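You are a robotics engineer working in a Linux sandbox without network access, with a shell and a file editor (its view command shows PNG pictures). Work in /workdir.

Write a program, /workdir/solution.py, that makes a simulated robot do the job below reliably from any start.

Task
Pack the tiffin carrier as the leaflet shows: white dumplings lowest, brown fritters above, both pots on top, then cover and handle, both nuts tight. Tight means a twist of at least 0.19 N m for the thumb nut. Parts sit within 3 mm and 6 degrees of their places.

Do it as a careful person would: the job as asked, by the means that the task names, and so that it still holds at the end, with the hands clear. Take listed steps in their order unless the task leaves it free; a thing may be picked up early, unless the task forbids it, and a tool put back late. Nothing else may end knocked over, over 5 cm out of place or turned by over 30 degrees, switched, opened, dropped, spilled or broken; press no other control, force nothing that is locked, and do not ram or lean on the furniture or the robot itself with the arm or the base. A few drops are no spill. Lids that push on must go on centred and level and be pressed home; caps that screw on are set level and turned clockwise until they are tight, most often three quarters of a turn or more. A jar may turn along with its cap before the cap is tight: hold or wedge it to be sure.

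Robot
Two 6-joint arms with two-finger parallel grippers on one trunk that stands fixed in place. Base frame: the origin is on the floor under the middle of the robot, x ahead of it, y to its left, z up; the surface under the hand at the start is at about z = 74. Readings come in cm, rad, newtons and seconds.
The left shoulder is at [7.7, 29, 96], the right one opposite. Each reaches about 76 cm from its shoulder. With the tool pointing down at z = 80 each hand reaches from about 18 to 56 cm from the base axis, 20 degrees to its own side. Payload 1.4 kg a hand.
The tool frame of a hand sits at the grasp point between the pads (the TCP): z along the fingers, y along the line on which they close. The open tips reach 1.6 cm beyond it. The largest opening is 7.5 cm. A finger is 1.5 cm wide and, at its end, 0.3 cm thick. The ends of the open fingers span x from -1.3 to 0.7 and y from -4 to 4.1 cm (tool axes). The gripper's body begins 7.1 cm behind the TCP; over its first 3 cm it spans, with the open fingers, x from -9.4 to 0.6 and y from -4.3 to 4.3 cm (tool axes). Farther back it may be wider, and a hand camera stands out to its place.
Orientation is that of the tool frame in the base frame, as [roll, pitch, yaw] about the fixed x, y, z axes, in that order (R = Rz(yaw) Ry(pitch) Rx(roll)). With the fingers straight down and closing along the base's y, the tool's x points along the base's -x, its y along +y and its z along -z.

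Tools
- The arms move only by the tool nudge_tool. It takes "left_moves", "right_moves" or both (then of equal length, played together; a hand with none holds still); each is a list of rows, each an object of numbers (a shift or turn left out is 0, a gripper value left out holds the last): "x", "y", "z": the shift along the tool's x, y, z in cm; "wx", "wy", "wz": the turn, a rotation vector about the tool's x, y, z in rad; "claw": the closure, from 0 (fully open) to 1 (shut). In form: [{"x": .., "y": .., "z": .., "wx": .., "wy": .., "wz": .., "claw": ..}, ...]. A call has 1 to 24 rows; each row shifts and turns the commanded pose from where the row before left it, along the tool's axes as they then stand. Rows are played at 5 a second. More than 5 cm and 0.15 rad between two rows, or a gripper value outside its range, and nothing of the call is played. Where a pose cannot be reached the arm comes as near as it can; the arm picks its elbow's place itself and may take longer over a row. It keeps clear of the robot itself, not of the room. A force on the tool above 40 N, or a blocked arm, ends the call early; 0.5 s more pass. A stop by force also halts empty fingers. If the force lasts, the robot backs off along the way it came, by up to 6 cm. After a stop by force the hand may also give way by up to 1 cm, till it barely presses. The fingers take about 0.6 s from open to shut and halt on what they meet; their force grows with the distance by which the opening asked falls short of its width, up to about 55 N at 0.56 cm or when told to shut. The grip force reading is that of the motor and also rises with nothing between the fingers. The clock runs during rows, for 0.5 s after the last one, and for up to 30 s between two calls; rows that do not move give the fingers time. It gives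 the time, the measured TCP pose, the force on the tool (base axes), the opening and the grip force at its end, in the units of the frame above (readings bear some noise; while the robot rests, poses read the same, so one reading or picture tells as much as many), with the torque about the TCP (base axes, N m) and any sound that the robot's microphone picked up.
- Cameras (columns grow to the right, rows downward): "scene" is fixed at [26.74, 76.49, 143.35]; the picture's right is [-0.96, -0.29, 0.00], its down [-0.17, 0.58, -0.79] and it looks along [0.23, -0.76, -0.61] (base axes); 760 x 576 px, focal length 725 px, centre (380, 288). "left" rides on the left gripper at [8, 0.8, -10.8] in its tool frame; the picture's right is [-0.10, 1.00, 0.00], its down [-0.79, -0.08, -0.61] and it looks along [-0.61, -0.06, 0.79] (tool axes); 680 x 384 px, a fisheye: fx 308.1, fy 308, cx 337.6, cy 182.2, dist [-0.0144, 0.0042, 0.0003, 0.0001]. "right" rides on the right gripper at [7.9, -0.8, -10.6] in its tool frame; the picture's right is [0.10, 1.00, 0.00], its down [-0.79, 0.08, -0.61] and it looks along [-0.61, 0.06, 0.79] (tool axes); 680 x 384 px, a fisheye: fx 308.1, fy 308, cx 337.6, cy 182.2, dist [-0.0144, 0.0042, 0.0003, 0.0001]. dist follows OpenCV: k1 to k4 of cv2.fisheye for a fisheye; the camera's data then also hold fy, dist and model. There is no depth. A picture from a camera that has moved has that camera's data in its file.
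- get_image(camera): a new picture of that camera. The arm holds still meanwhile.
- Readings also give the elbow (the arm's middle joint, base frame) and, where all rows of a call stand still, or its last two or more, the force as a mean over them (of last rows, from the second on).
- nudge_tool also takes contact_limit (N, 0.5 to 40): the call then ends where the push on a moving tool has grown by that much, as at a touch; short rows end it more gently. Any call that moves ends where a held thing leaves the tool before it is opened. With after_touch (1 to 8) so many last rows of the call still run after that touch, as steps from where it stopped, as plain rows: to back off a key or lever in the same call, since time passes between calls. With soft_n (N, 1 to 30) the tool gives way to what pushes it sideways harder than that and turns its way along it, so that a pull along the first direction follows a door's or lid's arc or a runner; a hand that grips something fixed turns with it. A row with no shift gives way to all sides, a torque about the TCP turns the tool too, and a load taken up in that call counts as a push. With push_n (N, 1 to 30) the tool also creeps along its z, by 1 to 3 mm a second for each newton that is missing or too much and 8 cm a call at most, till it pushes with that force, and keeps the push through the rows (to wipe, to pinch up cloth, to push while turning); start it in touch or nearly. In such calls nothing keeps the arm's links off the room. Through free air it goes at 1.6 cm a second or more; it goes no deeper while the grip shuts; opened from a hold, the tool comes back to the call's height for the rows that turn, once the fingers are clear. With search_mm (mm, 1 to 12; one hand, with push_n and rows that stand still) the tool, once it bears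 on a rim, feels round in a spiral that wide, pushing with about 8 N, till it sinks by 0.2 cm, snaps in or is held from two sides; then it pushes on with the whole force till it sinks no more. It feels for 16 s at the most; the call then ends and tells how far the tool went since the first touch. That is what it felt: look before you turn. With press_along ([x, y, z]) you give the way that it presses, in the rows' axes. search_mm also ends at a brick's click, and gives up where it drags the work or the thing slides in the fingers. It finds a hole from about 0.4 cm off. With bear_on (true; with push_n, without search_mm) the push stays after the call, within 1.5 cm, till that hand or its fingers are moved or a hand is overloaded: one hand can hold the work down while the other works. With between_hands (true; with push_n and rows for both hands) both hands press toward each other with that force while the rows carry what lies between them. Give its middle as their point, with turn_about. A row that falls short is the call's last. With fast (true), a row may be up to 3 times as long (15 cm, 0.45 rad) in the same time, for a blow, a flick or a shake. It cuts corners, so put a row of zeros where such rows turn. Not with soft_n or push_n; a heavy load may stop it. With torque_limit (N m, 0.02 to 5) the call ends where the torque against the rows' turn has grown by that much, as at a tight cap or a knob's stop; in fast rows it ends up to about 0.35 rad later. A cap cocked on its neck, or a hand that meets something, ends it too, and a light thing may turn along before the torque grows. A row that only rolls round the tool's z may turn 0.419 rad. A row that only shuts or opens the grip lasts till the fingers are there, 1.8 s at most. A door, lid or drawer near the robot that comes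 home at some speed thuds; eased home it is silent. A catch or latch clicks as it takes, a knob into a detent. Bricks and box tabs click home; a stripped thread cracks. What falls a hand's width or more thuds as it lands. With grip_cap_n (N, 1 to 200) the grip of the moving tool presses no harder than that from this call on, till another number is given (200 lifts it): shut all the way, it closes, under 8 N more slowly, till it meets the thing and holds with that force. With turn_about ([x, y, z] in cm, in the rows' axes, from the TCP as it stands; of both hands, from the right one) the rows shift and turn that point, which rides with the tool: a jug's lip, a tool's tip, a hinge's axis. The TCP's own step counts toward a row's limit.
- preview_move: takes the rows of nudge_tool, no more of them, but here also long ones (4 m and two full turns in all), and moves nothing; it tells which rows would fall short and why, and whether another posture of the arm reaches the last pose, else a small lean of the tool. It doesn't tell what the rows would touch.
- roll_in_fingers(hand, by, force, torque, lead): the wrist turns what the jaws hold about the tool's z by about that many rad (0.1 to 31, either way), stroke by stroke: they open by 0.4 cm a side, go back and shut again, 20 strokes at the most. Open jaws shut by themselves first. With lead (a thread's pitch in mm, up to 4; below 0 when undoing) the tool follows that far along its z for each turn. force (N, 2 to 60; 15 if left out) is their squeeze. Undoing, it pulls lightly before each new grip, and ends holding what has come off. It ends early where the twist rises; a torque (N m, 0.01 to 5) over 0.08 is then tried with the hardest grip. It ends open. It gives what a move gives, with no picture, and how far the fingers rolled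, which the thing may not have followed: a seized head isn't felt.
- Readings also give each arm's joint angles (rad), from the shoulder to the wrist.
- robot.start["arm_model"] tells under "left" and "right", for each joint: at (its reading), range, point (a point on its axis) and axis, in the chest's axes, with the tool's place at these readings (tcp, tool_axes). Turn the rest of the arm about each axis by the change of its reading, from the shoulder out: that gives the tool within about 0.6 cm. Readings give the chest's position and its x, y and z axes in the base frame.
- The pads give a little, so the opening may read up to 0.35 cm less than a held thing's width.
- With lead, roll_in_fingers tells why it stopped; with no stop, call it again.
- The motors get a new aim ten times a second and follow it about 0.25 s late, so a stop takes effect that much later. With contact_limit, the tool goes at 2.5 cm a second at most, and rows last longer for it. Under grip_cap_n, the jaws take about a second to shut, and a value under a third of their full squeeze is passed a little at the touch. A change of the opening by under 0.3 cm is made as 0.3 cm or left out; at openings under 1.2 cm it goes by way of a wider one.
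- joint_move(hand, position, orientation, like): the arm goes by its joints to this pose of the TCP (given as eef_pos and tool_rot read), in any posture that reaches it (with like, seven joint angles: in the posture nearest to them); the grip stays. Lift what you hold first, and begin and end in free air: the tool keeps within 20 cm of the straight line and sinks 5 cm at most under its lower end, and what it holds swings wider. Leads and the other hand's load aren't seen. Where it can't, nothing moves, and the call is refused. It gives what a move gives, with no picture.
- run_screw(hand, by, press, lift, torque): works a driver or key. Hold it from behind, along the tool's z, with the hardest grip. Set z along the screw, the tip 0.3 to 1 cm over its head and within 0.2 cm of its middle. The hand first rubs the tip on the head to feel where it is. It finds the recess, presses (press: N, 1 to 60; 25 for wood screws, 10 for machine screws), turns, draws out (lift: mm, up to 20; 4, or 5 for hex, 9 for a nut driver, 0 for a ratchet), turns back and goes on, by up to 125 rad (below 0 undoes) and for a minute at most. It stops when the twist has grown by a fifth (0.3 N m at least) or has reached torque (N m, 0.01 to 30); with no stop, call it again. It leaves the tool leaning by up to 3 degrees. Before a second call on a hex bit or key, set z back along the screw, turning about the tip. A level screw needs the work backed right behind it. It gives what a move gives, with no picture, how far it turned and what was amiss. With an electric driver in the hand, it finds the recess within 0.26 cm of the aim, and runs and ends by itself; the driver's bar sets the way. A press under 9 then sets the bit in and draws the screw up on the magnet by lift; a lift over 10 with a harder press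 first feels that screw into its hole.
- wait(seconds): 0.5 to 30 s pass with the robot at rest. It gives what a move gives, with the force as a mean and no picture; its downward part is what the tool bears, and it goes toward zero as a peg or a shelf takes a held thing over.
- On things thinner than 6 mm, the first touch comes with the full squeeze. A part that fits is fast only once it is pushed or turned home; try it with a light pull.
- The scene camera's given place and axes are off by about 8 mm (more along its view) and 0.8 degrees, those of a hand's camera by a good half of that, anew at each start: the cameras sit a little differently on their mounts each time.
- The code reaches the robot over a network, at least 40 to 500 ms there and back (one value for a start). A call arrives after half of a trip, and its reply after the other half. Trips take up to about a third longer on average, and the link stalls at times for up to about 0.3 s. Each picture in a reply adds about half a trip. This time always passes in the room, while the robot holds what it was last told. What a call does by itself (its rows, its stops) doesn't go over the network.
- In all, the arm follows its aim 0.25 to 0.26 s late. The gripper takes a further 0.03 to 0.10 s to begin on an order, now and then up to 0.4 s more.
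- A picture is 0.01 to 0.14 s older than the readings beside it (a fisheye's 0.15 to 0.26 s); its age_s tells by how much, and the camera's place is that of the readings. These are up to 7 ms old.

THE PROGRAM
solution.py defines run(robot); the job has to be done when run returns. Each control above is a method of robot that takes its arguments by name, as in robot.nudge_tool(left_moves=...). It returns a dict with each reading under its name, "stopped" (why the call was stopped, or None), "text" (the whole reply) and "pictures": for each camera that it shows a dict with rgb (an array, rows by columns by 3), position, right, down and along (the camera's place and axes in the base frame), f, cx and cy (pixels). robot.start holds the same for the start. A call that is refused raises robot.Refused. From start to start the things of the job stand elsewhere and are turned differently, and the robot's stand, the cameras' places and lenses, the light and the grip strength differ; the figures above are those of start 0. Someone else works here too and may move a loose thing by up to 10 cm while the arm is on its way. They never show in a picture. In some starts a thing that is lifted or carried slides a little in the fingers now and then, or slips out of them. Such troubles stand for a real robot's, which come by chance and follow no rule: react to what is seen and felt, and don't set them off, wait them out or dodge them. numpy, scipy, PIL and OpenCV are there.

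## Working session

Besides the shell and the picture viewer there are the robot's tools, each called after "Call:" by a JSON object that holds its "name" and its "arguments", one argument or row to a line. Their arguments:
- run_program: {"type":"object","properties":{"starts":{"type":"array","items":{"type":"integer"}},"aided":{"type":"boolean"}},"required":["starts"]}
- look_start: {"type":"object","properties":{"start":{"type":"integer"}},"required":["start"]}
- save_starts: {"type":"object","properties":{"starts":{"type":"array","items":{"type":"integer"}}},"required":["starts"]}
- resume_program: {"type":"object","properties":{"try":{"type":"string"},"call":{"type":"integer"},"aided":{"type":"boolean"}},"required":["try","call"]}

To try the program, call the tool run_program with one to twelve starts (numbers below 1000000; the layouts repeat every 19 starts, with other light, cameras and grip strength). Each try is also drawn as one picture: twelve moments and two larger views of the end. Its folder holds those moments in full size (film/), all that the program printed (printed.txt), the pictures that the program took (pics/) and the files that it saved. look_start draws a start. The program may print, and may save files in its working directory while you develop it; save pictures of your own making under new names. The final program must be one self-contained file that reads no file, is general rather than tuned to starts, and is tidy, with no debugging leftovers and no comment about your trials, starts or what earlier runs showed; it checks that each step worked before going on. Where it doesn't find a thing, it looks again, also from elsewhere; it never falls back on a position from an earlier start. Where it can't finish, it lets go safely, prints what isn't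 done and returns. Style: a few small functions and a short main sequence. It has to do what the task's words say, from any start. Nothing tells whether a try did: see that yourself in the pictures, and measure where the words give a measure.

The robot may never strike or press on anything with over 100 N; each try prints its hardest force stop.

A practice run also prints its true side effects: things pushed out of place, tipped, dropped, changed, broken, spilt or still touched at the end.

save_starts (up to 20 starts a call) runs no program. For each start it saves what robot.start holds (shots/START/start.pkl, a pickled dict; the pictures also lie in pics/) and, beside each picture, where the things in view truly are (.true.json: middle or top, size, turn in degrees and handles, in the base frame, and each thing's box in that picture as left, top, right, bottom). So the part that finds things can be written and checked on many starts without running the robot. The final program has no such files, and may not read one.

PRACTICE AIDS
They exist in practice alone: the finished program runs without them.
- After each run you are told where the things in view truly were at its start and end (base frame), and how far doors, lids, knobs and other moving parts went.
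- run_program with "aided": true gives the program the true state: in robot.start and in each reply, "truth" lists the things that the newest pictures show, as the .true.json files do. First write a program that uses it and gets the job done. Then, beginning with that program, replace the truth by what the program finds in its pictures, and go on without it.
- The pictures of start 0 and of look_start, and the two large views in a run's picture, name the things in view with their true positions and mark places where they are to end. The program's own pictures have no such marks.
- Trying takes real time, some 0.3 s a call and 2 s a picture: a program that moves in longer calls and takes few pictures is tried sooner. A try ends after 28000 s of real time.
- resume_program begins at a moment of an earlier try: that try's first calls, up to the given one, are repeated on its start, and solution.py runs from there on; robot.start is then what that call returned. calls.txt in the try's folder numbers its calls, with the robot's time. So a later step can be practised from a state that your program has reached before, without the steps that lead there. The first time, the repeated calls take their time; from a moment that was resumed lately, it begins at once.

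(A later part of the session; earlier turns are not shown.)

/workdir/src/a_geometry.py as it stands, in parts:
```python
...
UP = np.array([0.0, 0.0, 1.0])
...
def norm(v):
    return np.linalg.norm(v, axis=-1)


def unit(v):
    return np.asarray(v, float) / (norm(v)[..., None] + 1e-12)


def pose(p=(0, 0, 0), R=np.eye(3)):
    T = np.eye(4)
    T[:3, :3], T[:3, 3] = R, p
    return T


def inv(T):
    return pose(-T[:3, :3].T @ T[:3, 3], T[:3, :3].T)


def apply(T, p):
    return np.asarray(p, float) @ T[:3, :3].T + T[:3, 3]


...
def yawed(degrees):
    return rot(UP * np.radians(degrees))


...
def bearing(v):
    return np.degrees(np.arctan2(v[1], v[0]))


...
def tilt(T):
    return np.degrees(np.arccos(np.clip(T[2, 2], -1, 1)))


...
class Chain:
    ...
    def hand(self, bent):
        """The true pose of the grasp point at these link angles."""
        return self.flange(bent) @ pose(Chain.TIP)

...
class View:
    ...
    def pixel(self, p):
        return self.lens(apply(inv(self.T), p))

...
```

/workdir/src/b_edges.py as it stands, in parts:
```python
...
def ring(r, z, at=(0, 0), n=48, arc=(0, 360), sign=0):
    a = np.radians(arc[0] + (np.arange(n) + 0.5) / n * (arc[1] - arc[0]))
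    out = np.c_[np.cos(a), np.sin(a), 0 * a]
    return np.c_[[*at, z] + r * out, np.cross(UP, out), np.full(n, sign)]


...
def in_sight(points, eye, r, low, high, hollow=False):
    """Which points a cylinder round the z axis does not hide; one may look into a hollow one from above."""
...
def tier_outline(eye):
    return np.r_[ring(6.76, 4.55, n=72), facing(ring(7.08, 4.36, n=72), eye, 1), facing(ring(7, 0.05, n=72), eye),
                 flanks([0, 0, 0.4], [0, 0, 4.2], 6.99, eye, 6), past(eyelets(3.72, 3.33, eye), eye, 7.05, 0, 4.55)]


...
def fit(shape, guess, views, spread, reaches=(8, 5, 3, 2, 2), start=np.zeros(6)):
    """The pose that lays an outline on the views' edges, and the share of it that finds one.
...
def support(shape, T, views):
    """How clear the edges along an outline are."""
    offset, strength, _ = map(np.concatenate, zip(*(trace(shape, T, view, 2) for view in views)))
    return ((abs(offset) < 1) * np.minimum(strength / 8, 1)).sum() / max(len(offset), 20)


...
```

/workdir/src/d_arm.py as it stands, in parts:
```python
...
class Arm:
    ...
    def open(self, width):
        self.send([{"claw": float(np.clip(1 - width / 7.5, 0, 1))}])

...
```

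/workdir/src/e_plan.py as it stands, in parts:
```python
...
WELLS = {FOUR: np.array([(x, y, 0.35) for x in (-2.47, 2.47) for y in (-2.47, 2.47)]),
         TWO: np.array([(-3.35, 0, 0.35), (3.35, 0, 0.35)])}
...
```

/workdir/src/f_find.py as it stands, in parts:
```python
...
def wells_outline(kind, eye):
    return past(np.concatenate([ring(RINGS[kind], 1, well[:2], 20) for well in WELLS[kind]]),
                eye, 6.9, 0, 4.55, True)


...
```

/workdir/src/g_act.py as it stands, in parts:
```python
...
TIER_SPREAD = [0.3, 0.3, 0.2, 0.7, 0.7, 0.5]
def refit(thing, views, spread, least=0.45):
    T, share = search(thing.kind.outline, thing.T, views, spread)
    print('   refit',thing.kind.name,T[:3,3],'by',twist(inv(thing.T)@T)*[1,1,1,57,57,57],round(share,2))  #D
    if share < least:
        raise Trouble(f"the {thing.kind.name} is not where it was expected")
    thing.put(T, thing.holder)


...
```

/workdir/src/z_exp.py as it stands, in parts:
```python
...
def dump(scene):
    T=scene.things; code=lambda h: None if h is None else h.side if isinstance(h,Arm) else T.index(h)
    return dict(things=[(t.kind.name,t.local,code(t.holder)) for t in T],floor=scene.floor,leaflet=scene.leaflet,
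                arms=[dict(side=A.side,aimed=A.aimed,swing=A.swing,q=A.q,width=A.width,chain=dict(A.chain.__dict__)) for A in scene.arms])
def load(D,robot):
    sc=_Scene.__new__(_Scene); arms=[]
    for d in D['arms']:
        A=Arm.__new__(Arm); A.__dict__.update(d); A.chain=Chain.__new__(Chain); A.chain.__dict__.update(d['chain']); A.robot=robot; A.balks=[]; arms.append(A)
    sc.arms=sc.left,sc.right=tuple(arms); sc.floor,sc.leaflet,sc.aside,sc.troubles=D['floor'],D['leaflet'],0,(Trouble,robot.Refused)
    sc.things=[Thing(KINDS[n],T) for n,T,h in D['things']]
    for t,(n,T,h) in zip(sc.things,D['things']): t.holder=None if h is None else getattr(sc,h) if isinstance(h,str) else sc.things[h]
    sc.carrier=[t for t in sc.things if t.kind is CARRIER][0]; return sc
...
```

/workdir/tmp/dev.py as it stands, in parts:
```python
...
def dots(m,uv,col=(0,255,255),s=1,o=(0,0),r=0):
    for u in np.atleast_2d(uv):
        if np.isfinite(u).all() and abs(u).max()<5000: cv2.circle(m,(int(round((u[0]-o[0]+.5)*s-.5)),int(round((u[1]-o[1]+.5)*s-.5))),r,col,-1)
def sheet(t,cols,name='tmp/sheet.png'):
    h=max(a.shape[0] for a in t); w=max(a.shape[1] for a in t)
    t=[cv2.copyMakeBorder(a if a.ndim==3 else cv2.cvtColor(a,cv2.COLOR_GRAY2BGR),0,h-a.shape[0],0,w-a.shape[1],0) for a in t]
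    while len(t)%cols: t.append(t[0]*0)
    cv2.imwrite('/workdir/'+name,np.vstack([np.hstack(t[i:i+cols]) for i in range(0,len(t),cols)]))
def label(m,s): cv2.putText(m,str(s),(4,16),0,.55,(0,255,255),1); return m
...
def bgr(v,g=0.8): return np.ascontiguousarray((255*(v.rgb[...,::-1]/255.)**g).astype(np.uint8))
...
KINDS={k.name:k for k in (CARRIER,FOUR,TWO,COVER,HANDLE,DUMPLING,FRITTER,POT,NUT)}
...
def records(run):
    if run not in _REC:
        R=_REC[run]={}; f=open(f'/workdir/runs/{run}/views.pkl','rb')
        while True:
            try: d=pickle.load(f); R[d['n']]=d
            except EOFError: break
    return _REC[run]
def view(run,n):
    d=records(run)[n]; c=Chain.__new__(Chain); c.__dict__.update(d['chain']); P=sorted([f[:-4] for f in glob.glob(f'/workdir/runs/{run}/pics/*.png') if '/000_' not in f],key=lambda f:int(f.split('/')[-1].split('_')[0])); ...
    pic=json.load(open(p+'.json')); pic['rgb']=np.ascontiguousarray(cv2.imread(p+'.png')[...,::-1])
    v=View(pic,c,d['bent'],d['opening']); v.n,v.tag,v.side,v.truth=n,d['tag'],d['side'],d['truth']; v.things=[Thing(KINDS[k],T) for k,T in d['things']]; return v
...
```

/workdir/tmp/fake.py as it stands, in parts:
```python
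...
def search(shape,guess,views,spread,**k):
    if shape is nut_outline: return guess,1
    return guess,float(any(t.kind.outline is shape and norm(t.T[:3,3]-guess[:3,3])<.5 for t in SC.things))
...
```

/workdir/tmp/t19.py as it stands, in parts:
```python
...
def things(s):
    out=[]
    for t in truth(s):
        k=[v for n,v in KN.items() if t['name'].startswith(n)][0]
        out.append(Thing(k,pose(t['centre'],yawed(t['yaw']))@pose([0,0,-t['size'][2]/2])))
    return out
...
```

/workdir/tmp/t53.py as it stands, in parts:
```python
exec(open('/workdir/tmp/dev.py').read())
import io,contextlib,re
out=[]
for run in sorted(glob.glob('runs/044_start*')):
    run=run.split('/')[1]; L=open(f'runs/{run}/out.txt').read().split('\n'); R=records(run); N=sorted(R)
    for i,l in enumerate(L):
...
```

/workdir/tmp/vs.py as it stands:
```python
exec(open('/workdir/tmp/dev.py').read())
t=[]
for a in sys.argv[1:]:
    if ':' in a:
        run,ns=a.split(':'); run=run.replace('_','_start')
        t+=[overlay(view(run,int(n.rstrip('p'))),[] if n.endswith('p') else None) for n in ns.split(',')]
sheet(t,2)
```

```bash
cd /workdir; cat > tmp/t54.py <<'E'
exec(open('/workdir/tmp/dev.py').read())
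import io,contextlib,re
out=[]
for run in sorted(glob.glob('runs/044_start*')):
    run=run.split('/')[1]; L=open(f'runs/{run}/out.txt').read().split('\n'); R=records(run); N=sorted(R)
    for i,l in enumerate(L):
        if not l.startswith('   lowered'): continue
        n=[int(x.split()[1]) for x in L[:i] if x.startswith('snap')][-1]
        d=R[n]; v=view(run,n); C=v.things[0].T
        tier=max([t for t in v.things if 'tier' in t.kind.name and norm(t.T[:2,3]-C[:2,3])<1],key=lambda t:t.T[2,3])
        part=min([t for t in v.things if not t.kind.lugged],key=lambda t:norm(t.middle-v.hand[:3,3]))
        if not part.kind.soft: continue
        with contextlib.redirect_stdout(io.StringIO()): refit(tier,[v],TIER_SPREAD,.3)
        est=part.middle-tier.T[:3,3]
        tt=[t for t in d['truth'] if 'tier' in t['name'] and abs(t['centre'][2]-(tier.T[2,3]+2.3))<.8 and norm(np.array(t['centre'][:2])-tier.T[:2,3])<3][0]
        b=min([t for t in d['truth'] if t['name'][:4] in('rice','unni')],key=lambda t:norm(np.array(t['centre'])-tt['centre']+2.3*UP-est))
        e=(np.array(b['centre'])-tt['centre']+2.3*UP-est)@yawed(bearing(v.hand[:3,2]))
        k=N.index(n); assert R[N[k-2]]['tag']=='pick'; p=view(run,N[k-2]); h=view(run,N[k-1])
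        held=min([t for t in h.things if not t.kind.lugged],key=lambda t:norm(t.middle-h.hand[:3,3]))
        before=min([t for t in p.things if t.kind is part.kind],key=lambda t:norm((t.middle-held.middle)[:2]))
        if norm(before.T[:2,3]-C[:2,3])<7 or b['tilt']>8: continue
        Y=yawed(bearing(p.hand[:3,2]))
        T,sh=search(ball_outline,before.T,[p],[.3,.3,.15,.1,.1,.1]); true=T[:3,3]+Y@e
        tb=min([t for t in p.truth if t['name'][:4] in('rice','unni')],key=lambda t:norm(np.array(t['centre'])-before.middle))
        out.append(dict(run=run,p=N[k-2],h=N[k-1],n=n,true=true,Y=Y,kind=part.kind.name,before=before.T,e=e,z=tb['centre'][2]-1.65,lean=180-tilt(p.hand)))
        print(run[9:],n,part.kind.name[:4],round(out[-1]['lean']),'refit err',e,'survey err',(true-before.T[:3,3])@Y,'z',round(before.T[2,3],2),round(T[2,3],2),round(true[2],2),tb['centre'][2],sh)
pickle.dump(out,open('tmp/picks.pkl','wb'))
E
python3 tmp/t54.py | cut -c1-200
```

```text
0 295 dump 48 refit err [ 0.22 -0.03 -0.08] survey err [ 0.04 -0.02 -0.28] z 74.92 74.72 74.64 76.4 0.925
0 490 dump 44 refit err [ 0.44 -0.12 -0.12] survey err [ 0.16 -0.23 -0.21] z 74.85 74.76 74.64 76.4 0.95
0 562 dump 40 refit err [ 0.27 -0.03 -0.18] survey err [ 0.15 -0.16 -0.13] z 74.72 74.77 74.58 76.4 1.0
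0 705 dump 32 refit err [ 0.27  0.03 -0.12] survey err [ 0.22 -0.04 -0.1 ] z 74.88 74.9 74.78 76.4 0.95
1 204 dump 44 refit err [0.1  0.06 0.12] survey err [-0.01  0.13  0.15] z 74.75 74.77 74.89 76.4 0.725
10 210 dump 44 refit err [ 0.16 -0.09  0.03] survey err [-0.07 -0.05  0.04] z 74.75 74.76 74.8 76.4 0.95
11 311 dump 52 refit err [ 0.09 -0.01  0.05] survey err [-0.12 -0.04  0.11] z 74.66 74.73 74.77 76.4 0.775
11 351 dump 48 refit err [0.05 0.05 0.05] survey err [-0.12  0.09  0.12] z 74.65 74.73 74.78 76.4 0.7
11 500 dump 36 refit err [ 0.18 -0.1   0.01] survey err [-0.06 -0.07  0.12] z 74.72 74.82 74.84 76.4 0.925
13 181 dump 32 refit err [ 0.28 -0.17 -0.15] survey err [-0.06 -0.14  0.11] z 74.64 74.89 74.74 76.4 1.0
13 324 dump 36 refit err [ 0.36 -0.03 -0.12] survey err [ 0.04 -0.01  0.09] z 74.65 74.85 74.74 76.4 0.925
13 434 dump 32 refit err [ 0.36 -0.02 -0.14] survey err [-0.04 -0.04  0.15] z 74.63 74.92 74.78 76.4 0.8
13 508 dump 24 refit err [ 0.41 -0.14 -0.17] survey err [ 0.15 -0.19  0.13] z 74.69 74.99 74.82 76.4 0.975
13 669 frit 32 refit err [ 0.29  0.04 -0.09] survey err [0.08 0.05 0.14] z 74.56 74.8 74.71 76.4 0.875
13 735 frit 36 refit err [0.07 0.07 0.11] survey err [-0.05 -0.02  0.2 ] z 74.57 74.66 74.77 76.4 0.85
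13 769 frit 36 refit err [ 0.03  0.03 -0.01] survey err [-0.16  0.04  0.18] z 74.57 74.76 74.75 76.4 0.875
13 805 frit 24 refit err [ 0.18 -0.05  0.03] survey err [ 0.07 -0.07  0.21] z 74.58 74.77 74.79 76.4 0.85
15 284 dump 28 refit err [ 0.05 -0.06 -0.15] survey err [-0.18 -0.02  0.1 ] z 74.48 74.73 74.58 76.3 0.875
17 834 dump 44 refit err [ 0.33  0.05 -0.01] survey err [-0.03  0.03  0.07] z 74.71 74.79 74.78 76.4 0.95
17 988 dump 32 refit err [ 0.16 -0.06 -0.02] survey err [-0.16 -0.01  0.1 ] z 74.7 74.82 74.79 76.4 0.925
4 280 dump 28 refit err [ 0.25  0.01 -0.13] survey err [0.04 0.14 0.05] z 74.69 74.87 74.74 76.4 0.875
4 448 dump 28 refit err [ 0.12 -0.13 -0.11] survey err [-0.06 -0.14  0.14] z 74.68 74.92 74.81 76.4 0.975
4 554 dump 16 refit err [ 0.09 -0.02 -0.06] survey err [0.04 0.09 0.1 ] z 74.68 74.83 74.78 76.4 0.95
4 585 dump 16 refit err [ 0.11 -0.02  0.06] survey err [-0.01  0.14  0.25] z 74.6 74.79 74.85 76.4 0.975
4 1069 frit 28 refit err [ 0.1  -0.05  0.03] survey err [-0.09  0.11  0.22] z 74.6 74.79 74.82 76.4 0.9
4 1101 frit 12 refit err [-0.01  0.11  0.04] survey err [0.05 0.08 0.08] z 74.65 74.69 74.73 76.4 0.925
4 1139 frit 16 refit err [ 0.06 -0.04  0.08] survey err [ 0.09 -0.    0.26] z 74.56 74.74 74.82 76.4 0.825
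5 208 dump 36 refit err [0.21 0.03 0.05] survey err [0.06 0.08 0.07] z 74.73 74.75 74.8 76.4 0.9
6 218 dump 52 refit err [0.09 0.05 0.01] survey err [ 0.    0.11 -0.01] z 74.71 74.68 74.7 76.4 0.675
6 258 dump 48 refit err [ 0.16 -0.08 -0.04] survey err [-0.02 -0.01 -0.04] z 74.7 74.7 74.67 76.4 0.775
6 295 dump 36 refit err [ 0.31  0.07 -0.24] survey err [-0.02  0.08 -0.04] z 74.73 74.93 74.69 76.4 0.95
7 182 dump 28 refit err [ 0.31 -0.11 -0.22] survey err [ 0.07 -0.17 -0.03] z 74.64 74.84 74.62 76.4 0.95
7 243 dump 28 refit err [ 0.42 -0.01 -0.17] survey err [ 0.14 -0.08  0.03] z 74.67 74.87 74.7 76.4 0.95
7 307 dump 16 refit err [ 0.1   0.02 -0.1 ] survey err [-0.   -0.17  0.14] z 74.61 74.86 74.76 76.4 0.925
7 371 dump 12 refit err [ 0.07 -0.07  0.02] survey err [ 0.14 -0.08  0.23] z 74.64 74.85 74.87 76.4 0.85
7 529 frit 28 refit err [ 0.12 -0.    0.01] survey err [ 0.04 -0.14 -0.01] z 74.58 74.56 74.57 76.4 0.95
7 565 frit 28 refit err [ 0.15  0.08 -0.14] survey err [-0.06 -0.03  0.02] z 74.56 74.72 74.58 76.4 0.975
7 671 frit 16 refit err [ 0.13  0.08 -0.05] survey err [ 0.08 -0.09  0.12] z 74.52 74.69 74.64 76.4 0.925
7 702 frit 24 refit err [ 0.23  0.01 -0.03] survey err [ 0.08 -0.17  0.15] z 74.57 74.75 74.72 76.4 0.9
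9 194 dump 36 refit err [ 0.26 -0.   -0.09] survey err [-0.04  0.06  0.1 ] z 74.65 74.84 74.75 76.4 0.9
```

```bash
cd /workdir; cat > tmp/t55.py <<'E'
exec(open('/workdir/tmp/dev.py').read())
D=pickle.load(open('tmp/picks.pkl','rb'))
def ball(r,c=1.65):
    def f(eye):
        sight = eye - [0, 0, c]; slant = r / norm(sight)
        R = Rotation.align_vectors([sight], [UP])[0].as_matrix()
        o = ring(r * np.sqrt(1 - slant ** 2), r * slant, n=40)
        return np.c_[o[:, :3] @ R.T + [0, 0, c], o[:, 3:6] @ R.T, o[:, 6]]
    return f
res={}
for d in D:
    p=view(d['run'],d['p']); B=d['before']; eye=p.T[:3,3]; c=1.65*UP
    def add(k,P): res.setdefault(k,[]).append(np.r_[(d['true']-P)@d['Y'],d['kind']=='dumpling',d['lean']])
    add('survey',B[:3,3])
    for r in (1.77,1.79,1.81,1.83): add(f'r{r}',search(ball(r),B,[p],[.3,.3,.15,.1,.1,.1])[0][:3,3])
    T=search(ball(1.79),B,[p],[.5,.5,.5,.1,.1,.1])[0]; add('free',T[:3,3]); ray=unit(T[:3,3]+c-eye); P=T[:3,3]
    for z,sz,sx in ((B[2,3],.1,.1),(74.75,.1,.1),(74.75,.1,1),(B[2,3],1,.1),(B[2,3],.2,.1),(74.75,.15,.1)):
        W=np.array([sx,sx,sz])**-2.; s=(ray*W)@(np.r_[B[:2,3],z]-P)/((ray*W)@ray)
        add(f'ray {z==74.75} {sz} {sx}',P+s*ray)
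for k,v in res.items():
    v=np.array(v); print(f'{k:22}',v[:,:3].mean(0),v[:,:3].std(0),'dump',v[v[:,3]==1,0].mean().round(2),'frit',v[v[:,3]==0,0].mean().round(2),'flat',v[v[:,4]>38,0].mean().round(2),v[v[:,4]>38,0].std().round(2))
E
python3 tmp/t55.py
```

```text
survey                 [ 0.01 -0.02  0.08] [0.09 0.1  0.12] dump 0.01 frit 0.01 flat -0.0 0.09
r1.77                  [ 0.19 -0.02 -0.05] [0.12 0.07 0.09] dump 0.21 frit 0.12 flat 0.19 0.12
r1.79                  [ 0.1  -0.02  0.02] [0.11 0.07 0.09] dump 0.12 frit 0.05 flat 0.07 0.12
r1.81                  [ 0.01 -0.02  0.1 ] [0.11 0.07 0.09] dump 0.02 frit -0.03 flat -0.04 0.12
r1.83                  [-0.09 -0.03  0.18] [0.11 0.07 0.09] dump -0.08 frit -0.11 flat -0.16 0.12
free                   [ 0.13 -0.02 -0.01] [0.13 0.07 0.11] dump 0.15 frit 0.08 flat 0.06 0.12
ray False 0.1 0.1      [ 0.01 -0.02  0.1 ] [0.1  0.07 0.08] dump 0.02 frit -0.01 flat 0.04 0.11
ray True 0.1 0.1       [ 0.06 -0.02  0.05] [0.08 0.07 0.07] dump 0.05 frit 0.07 flat 0.04 0.09
ray True 0.1 1         [ 0.15 -0.02 -0.01] [0.1  0.07 0.08] dump 0.15 frit 0.15 flat 0.22 0.1
ray False 1 0.1        [ 0.01 -0.02  0.09] [0.09 0.07 0.08] dump 0.01 frit 0.01 flat -0.0 0.09
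ray False 0.2 0.1      [ 0.01 -0.02  0.1 ] [0.09 0.07 0.08] dump 0.01 frit -0.0 flat 0.01 0.1
ray True 0.15 0.1      [ 0.04 -0.02  0.07] [0.08 0.07 0.07] dump 0.03 frit 0.05 flat 0.02 0.09
```

```bash
cd /workdir; cat > tmp/t56.py <<'E'
exec(open('/workdir/tmp/dev.py').read())
G=pickle.load(open('tmp/gazes.pkl','rb'))
T=[]
for run,n,k,kind,Tt,inside in G:
    if (run[9:],n) in (('0',717),('4',595),('7',382),('13',588),('11',514),('6',306),('17',1003),('13',819),('4',1271),('5',223),('15',296),('9',209)):
        v=view(run,n); c=v.pixel(apply(Tt,2*UP)).round().astype(int); im=cv2.copyMakeBorder(bgr(v),120,120,120,120,0)[c[1]+30:c[1]+210,c[0]+20:c[0]+220]
        im=cv2.resize(im,None,fx=2.2,fy=2.2,interpolation=cv2.INTER_CUBIC); o=c-[100,90]
        dots(im,v.pixel(apply(Tt,tier_outline(apply(inv(Tt),v.T[:3,3]))[:,:3])),s=2.2,o=o)
        dots(im,v.pixel(apply(Tt,wells_outline(KINDS[k],apply(inv(Tt),v.T[:3,3]))[:,:3])),(0,0,255),s=2.2,o=o,r=1)
        T.append(label(np.ascontiguousarray(im[::-1,::-1]),f'{run[9:]} {n}'))
sheet(T,4)
E
python3 tmp/t56.py
```

```text
(no output)
```

View /workdir/tmp/sheet.png

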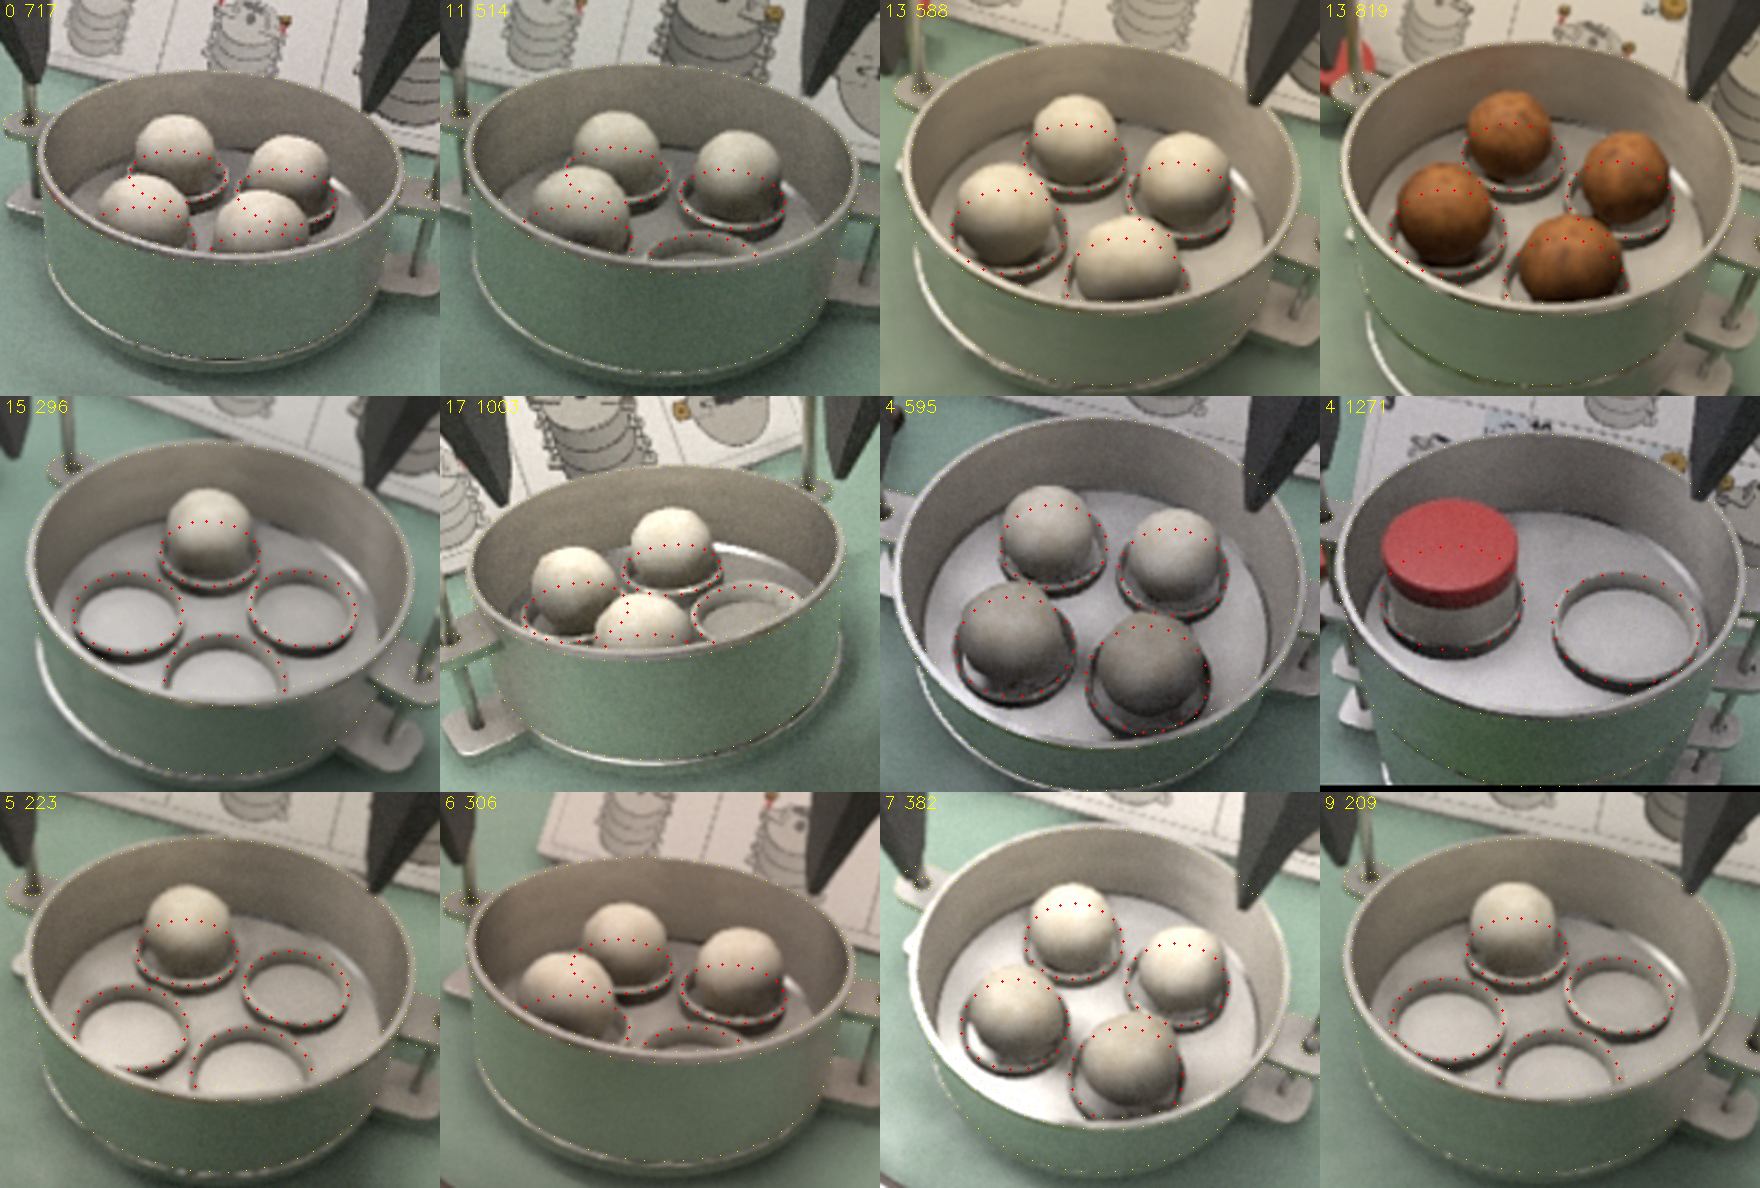

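```bash
cd /workdir; cat > tmp/t57.py <<'E'
exec(open('/workdir/tmp/dev.py').read())
G=pickle.load(open('tmp/gazes.pkl','rb'))
def ball(r,c=1.65):
    def f(eye):
        sight = eye - [0, 0, c]; slant = r / norm(sight)
        R = Rotation.align_vectors([sight], [UP])[0].as_matrix()
        o = ring(r * np.sqrt(1 - slant ** 2), r * slant, n=40)
        return np.c_[o[:, :3] @ R.T + [0, 0, c], o[:, 3:6] @ R.T, o[:, 6]]
    return f
res={}; rows=[]
for run,n,k,kind,Tt,inside in G:
    if kind=='pot': continue
    v=view(run,n); K=KINDS[k]; eye=apply(inv(Tt),v.T[:3,3]); Y=yawed(bearing(-eye))
    for _,p,tl in inside:
        w=WELLS[K][norm(WELLS[K][:,:2]-p[:2]).argmin()]; el=np.degrees(np.arcsin(unit(eye-p)[2]))
        for r,low in ((1.77,-9),(1.77,1.2),(1.77,1.65),(1.75,1.2),(1.8,1.2),(1.73,1.4)):
            B=ball(r)
            def outline(e):
                o=B(e); return o[in_sight(o[:,:3]+w,e+w,7,0,4.7,True)&(o[:,2]>low)]
            T,sh=fit(outline,Tt@pose(w),[v],[.3,.3,.01,.1,.1,.1],(6,4,3,2,2))
            e=(apply(inv(Tt),T[:3,3])-p)@Y
            res.setdefault((r,low),[]).append((*e[:2],el,support(outline,T,[v]),kind=='dumpling',(w@Y)[0]<0))
            if (r,low)==(1.75,1.2) and norm(e[:2])>.25: print(run,n,w[:2],e[:2],round(el),round(sh,2))
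for k,a in res.items():
    a=np.array(a); r=norm(a[:,:2])
    print(k,len(a),a[:,:2].mean(0),a[:,:2].std(0),'>.2',(r>.2).mean().round(2),'>.3',(r>.3).mean().round(2),'| flat',a[a[:,2]<45,0].mean().round(2),a[a[:,2]<45,0].std().round(2),'steep',a[a[:,2]>45,0].mean().round(2),a[a[:,2]>45,0].std().round(2),'near',a[a[:,5]==1,0].mean().round(2),'frit',a[a[:,4]==0,0].mean().round(2),'support',np.percentile(a[:,3],[0,2,10,50]))
E
python3 tmp/t57.py
```

```text
044_start0 791 [ 2.47 -2.47] [ 0.36 -0.06] 36 0.68
044_start17 394 [-2.47  2.47] [-0.28  0.05] 32 0.92
044_start17 531 [-2.47  2.47] [-0.15  0.2 ] 32 0.52
044_start17 594 [-2.47  2.47] [-0.25 -0.07] 33 0.84
044_start17 748 [-2.47  2.47] [-0.11  0.26] 32 0.5
044_start17 813 [-2.47  2.47] [-0.25 -0.01] 32 0.8
044_start17 849 [-2.47  2.47] [-0.04  0.32] 33 0.54
044_start7 452 [-2.47  2.47] [0.26 0.11] 50 0.81
044_start9 209 [-2.47  2.47] [0.22 0.13] 39 1.0
(1.77, -9) 317 [-0.03  0.03] [0.13 0.07] >.2 0.07 >.3 0.04 | flat -0.04 0.14 steep -0.02 0.07 near 0.01 frit -0.04 support [0.32 0.46 0.56 0.64]
(1.77, 1.2) 317 [0.01 0.04] [0.09 0.07] >.2 0.06 >.3 0.02 | flat 0.01 0.09 steep 0.01 0.08 near 0.03 frit -0.02 support [0.39 0.55 0.72 0.84]
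(1.77, 1.65) 317 [0.01 0.04] [0.09 0.07] >.2 0.06 >.3 0.01 | flat 0.01 0.1 steep 0.01 0.08 near 0.04 frit -0.02 support [0.42 0.59 0.81 0.92]
(1.75, 1.2) 317 [0.05 0.04] [0.09 0.07] >.2 0.05 >.3 0.01 | flat 0.05 0.09 steep 0.04 0.08 near 0.07 frit 0.02 support [0.41 0.52 0.71 0.85]
(1.8, 1.2) 317 [-0.05  0.03] [0.09 0.07] >.2 0.08 >.3 0.02 | flat -0.05 0.1 steep -0.03 0.08 near -0.02 frit -0.07 support [0.37 0.57 0.71 0.83]
(1.73, 1.4) 317 [0.09 0.04] [0.09 0.06] >.2 0.14 >.3 0.01 | flat 0.09 0.09 steep 0.07 0.08 near 0.11 frit 0.05 support [0.38 0.55 0.72 0.86]
```

```bash
cd /workdir; for s in 0 15 17 4; do echo "## $s"; sed -n '/step 1 done/,/^Trouble/p' runs/044_start$s/out.txt | cut -c1-200 | grep -v "^things"; done
```

```text
## 0
==== step 1 done, call 109 t 182.1 cpu 41 wall 299
snap 115 193.6 study_rods r [ 58.1 -11.2  93.8] 7.49
   rods by [-0.15  0.07 -0.   -0.    0.    0.28] 0.97 116
   seated? four-well tier [-0.31 -0.09 13.69  1.21 -0.41 -7.36] 0.36
  bring four-well tier [45.19 24.32 75.13] right 1.8 [13  5] [0.1 inf] [0.6 0.4] meet 1.9
snap 122 204.8 pick r [38.2 24.7 84.5] 2.62 fourer[46.2,24.5,77.5]y-86t0
   refit four-well tier [45.42 24.21 75.19] by [-0.13 -0.23  0.05 -0.81 -0.09  0.17] 0.9
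snap 135 218.0 check_hold r [38.8 26.4 83.7] 0.38 fourer[46.4,24.6,81.7]y-88t1
   hold four-well tier 0.38 [45.4  24.45 79.38] 1.2 by [-0.08  0.13  0.04 -0.37  0.14 -1.55] 0.97
snap 142 228.4 check_hold r [47.1  0.6 96.7] 0.38 fourer[54.9,-0.6,94.7]y-83t0
   hold four-well tier 0.38 [53.77 -0.9  92.34] 0.1 by [ 0.01 -0.01  0.   -0.05 -0.02  0.09] 0.95
   rods by [ 0.17  0.07 -0.   -0.    0.   -0.16] 0.1 3
   rods by [-0.29 -0.07 -0.    0.   -0.    0.17] 0.25 6
   from stack/thread call 142
Trouble with the lowest tier: the carrier is not where it was expected.
## 15
==== step 1 done, call 109 t 216.6 cpu 30 wall 280
snap 115 229.1 study_rods r [47.9 -9.8 93.7] 7.5
   rods by [-0.01 -0.05 -0.    0.    0.   -0.02] 0.91 112
   seated? four-well tier [ 0.16  0.01 13.92  1.16 -0.6   8.46] 0.33
  bring four-well tier [34.12 31.3  75.2 ] left 1.4 [58 17] [0.2 0.5] [0.6 0.3] meet 1.8
snap 121 239.5 pick l [39.  26.2 84.8] 2.6 fourer[33.7,31.4,77.5]y40t0
   refit four-well tier [34.06 31.34 75.11] by [-0.02  0.07 -0.09  0.42 -0.52 -0.44] 0.87
snap 133 254.8 check_hold l [39.7 27.3 83.2] 0.32 fourer[33.7,31.2,81.4]y41t0
   hold four-well tier 0.32 [34.06 31.22 78.94] 0.1 by [-0.1  -0.1  -0.05 -0.14 -0.13  1.15] 0.93
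snap 141 273.1 check_hold l [33.4 -8.4 97.1] 0.32 fourer[39.8,-8.5,95.3]y-104t1
   hold four-well tier 0.32 [40.27 -8.53 92.87] 0.6 by [ 0.   -0.01 -0.   -0.01 -0.13 -0.11] 0.93
   rods by [0. 0. 0. 0. 0. 0.] 0.0 0
   rods by [0. 0. 0. 0. 0. 0.] 0.0 0
   from stack/thread call 141
Trouble with the lowest tier: the carrier is not where it was expected.
## 17
==== step 1 done, call 106 t 190.2 cpu 37 wall 236
snap 112 202.4 study_rods r [51.4 -2.2 93.6] 7.5
   rods by [ 0.02  0.01  0.   -0.    0.02  0.43] 0.93 109
   seated? four-well tier [-0.04 -0.06 13.57  0.33 -0.6  -1.29] 0.45
  bring four-well tier [37.79 39.38 75.35] left 1.0 [57 16] [0.1 0.4] [inf 0.4] meet 1.8
snap 118 212.0 pick l [42.8 34.4 85.2] 2.62 fourer[38.7,39.5,77.5]y44t0
   refit four-well tier [37.69 39.51 75.31] by [ 0.02  0.17 -0.04  0.43 -0.57 -0.36] 0.87
snap 128 222.9 check_hold l [43.2 35.6 83.2] 0.21 fourer[38.5,39.3,81.3]y47t0
   hold four-well tier 0.21 [37.52 39.36 79.12] 0.2 by [-0.11 -0.18 -0.08 -0.54 -0.26  2.03] 0.9
snap 137 241.5 check_hold l [37.  -3.  97.3] 0.21 fourer[44.4,-1.3,95.6]y-85t1
   hold four-well tier 0.21 [43.59 -1.34 93.24] 0.7 by [-0.    0.    0.01  0.04 -0.09  0.06] 0.9
   rods by [0. 0. 0. 0. 0. 0.] 0.0 0
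   rods by [0. 0. 0. 0. 0. 0.] 0.0 0
   from stack/thread call 137
Trouble with the lowest tier: the carrier is not where it was expected.
## 4
==== step 1 done, call 106 t 174.3 cpu 33 wall 278
snap 110 179.8 study_rods r [ 46.2 -16.   93.6] 7.5
   rods by [-0.04 -0.07 -0.    0.    0.01  0.08] 0.91 106
   seated? four-well tier [ 0.15 -0.05 13.71  0.19  1.78 -3.65] 0.4
  bring four-well tier [32.17 25.35 75.16] left 2.2 [55 17] [0.2 0.9] [0.3 0.3] meet 2.4
snap 116 189.2 pick l [37.7 20.8 84.7] 2.59 fourer[31.7,25.3,77.5]y-118t0
   refit four-well tier [32.1  25.25 75.15] by [-0.12  0.02 -0.01 -0.43 -0.45  0.32] 0.89
snap 130 201.5 check_hold l [37.8 22.1 83.1] 0.38 fourer[31.3,25.2,81.5]y-115t2
   hold four-well tier 0.38 [31.65 25.19 79.1 ] 1.8 by [-0.3  -0.12  0.05  0.49  0.25  2.08] 0.85
snap 139 218.5 check_hold l [49.2 -2.1 96.5] 0.38 fourer[55.3,-1.4,94.6]y97t0
   hold four-well tier 0.38 [55.87 -1.35 92.26] 0.2 by [ 0.01  0.01  0.    0.08 -0.07  0.09] 0.88
   rods by [ 0.01  0.12 -0.   -0.    0.   -0.29] 0.5 11
   rods by [ 0.18  0.03 -0.   -0.    0.   -0.99] 0.65 18
   from stack/thread call 139
Trouble with the lowest tier: the four-well tier has turned in the fingers.
```

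```bash
cd /workdir; for s in 0 1 4 5 6 7 9 10 11 13 15 17; do echo "## $s"; grep -A3 -B1 "   hold" runs/044_start$s/out.txt | grep -E "rods by" | awk '{printf "%s/%s ", $(NF-1),$NF}'; echo; done; python3 tmp/vs.py 044_0:142 044_15:141 044_17:137 044_4:139
```

```text
## 0
0.1/3 0.25/6 0.85/68 0.92/38 
## 1
0.93/68 1.0/83 
## 4
0.5/11 0.65/18 0.92/78 0.96/23 0.5/10 0.67/43 0.1/4 0.68/69 0.75/16 0.75/15 0.65/13 0.7/14 0.77/66 0.75/15 0.9/41 0.55/10 0.75/18 0.3/8 0.73/30 
## 5
1.0/52 0.96/74 
## 6
0.93/75 0.95/37 
## 7
0.82/82 0.55/13 0.8/64 0.7/14 0.82/56 0.45/11 0.92/24 0.55/12 0.7/30 
## 9
0.78/89 0.75/19 
## 10
0.87/84 0.97/29 
## 11
0.91/75 0.96/49 
## 13
0.87/77 0.92/24 0.77/61 0.55/11 0.85/40 0.96/27 0.86/21 0.7/17 0.8/19 0.87/60 0.65/15 
## 15
0.0/0 0.0/0 0.77/75 0.93/30 
## 17
0.0/0 0.0/0 0.99/85 1.0/30 
```

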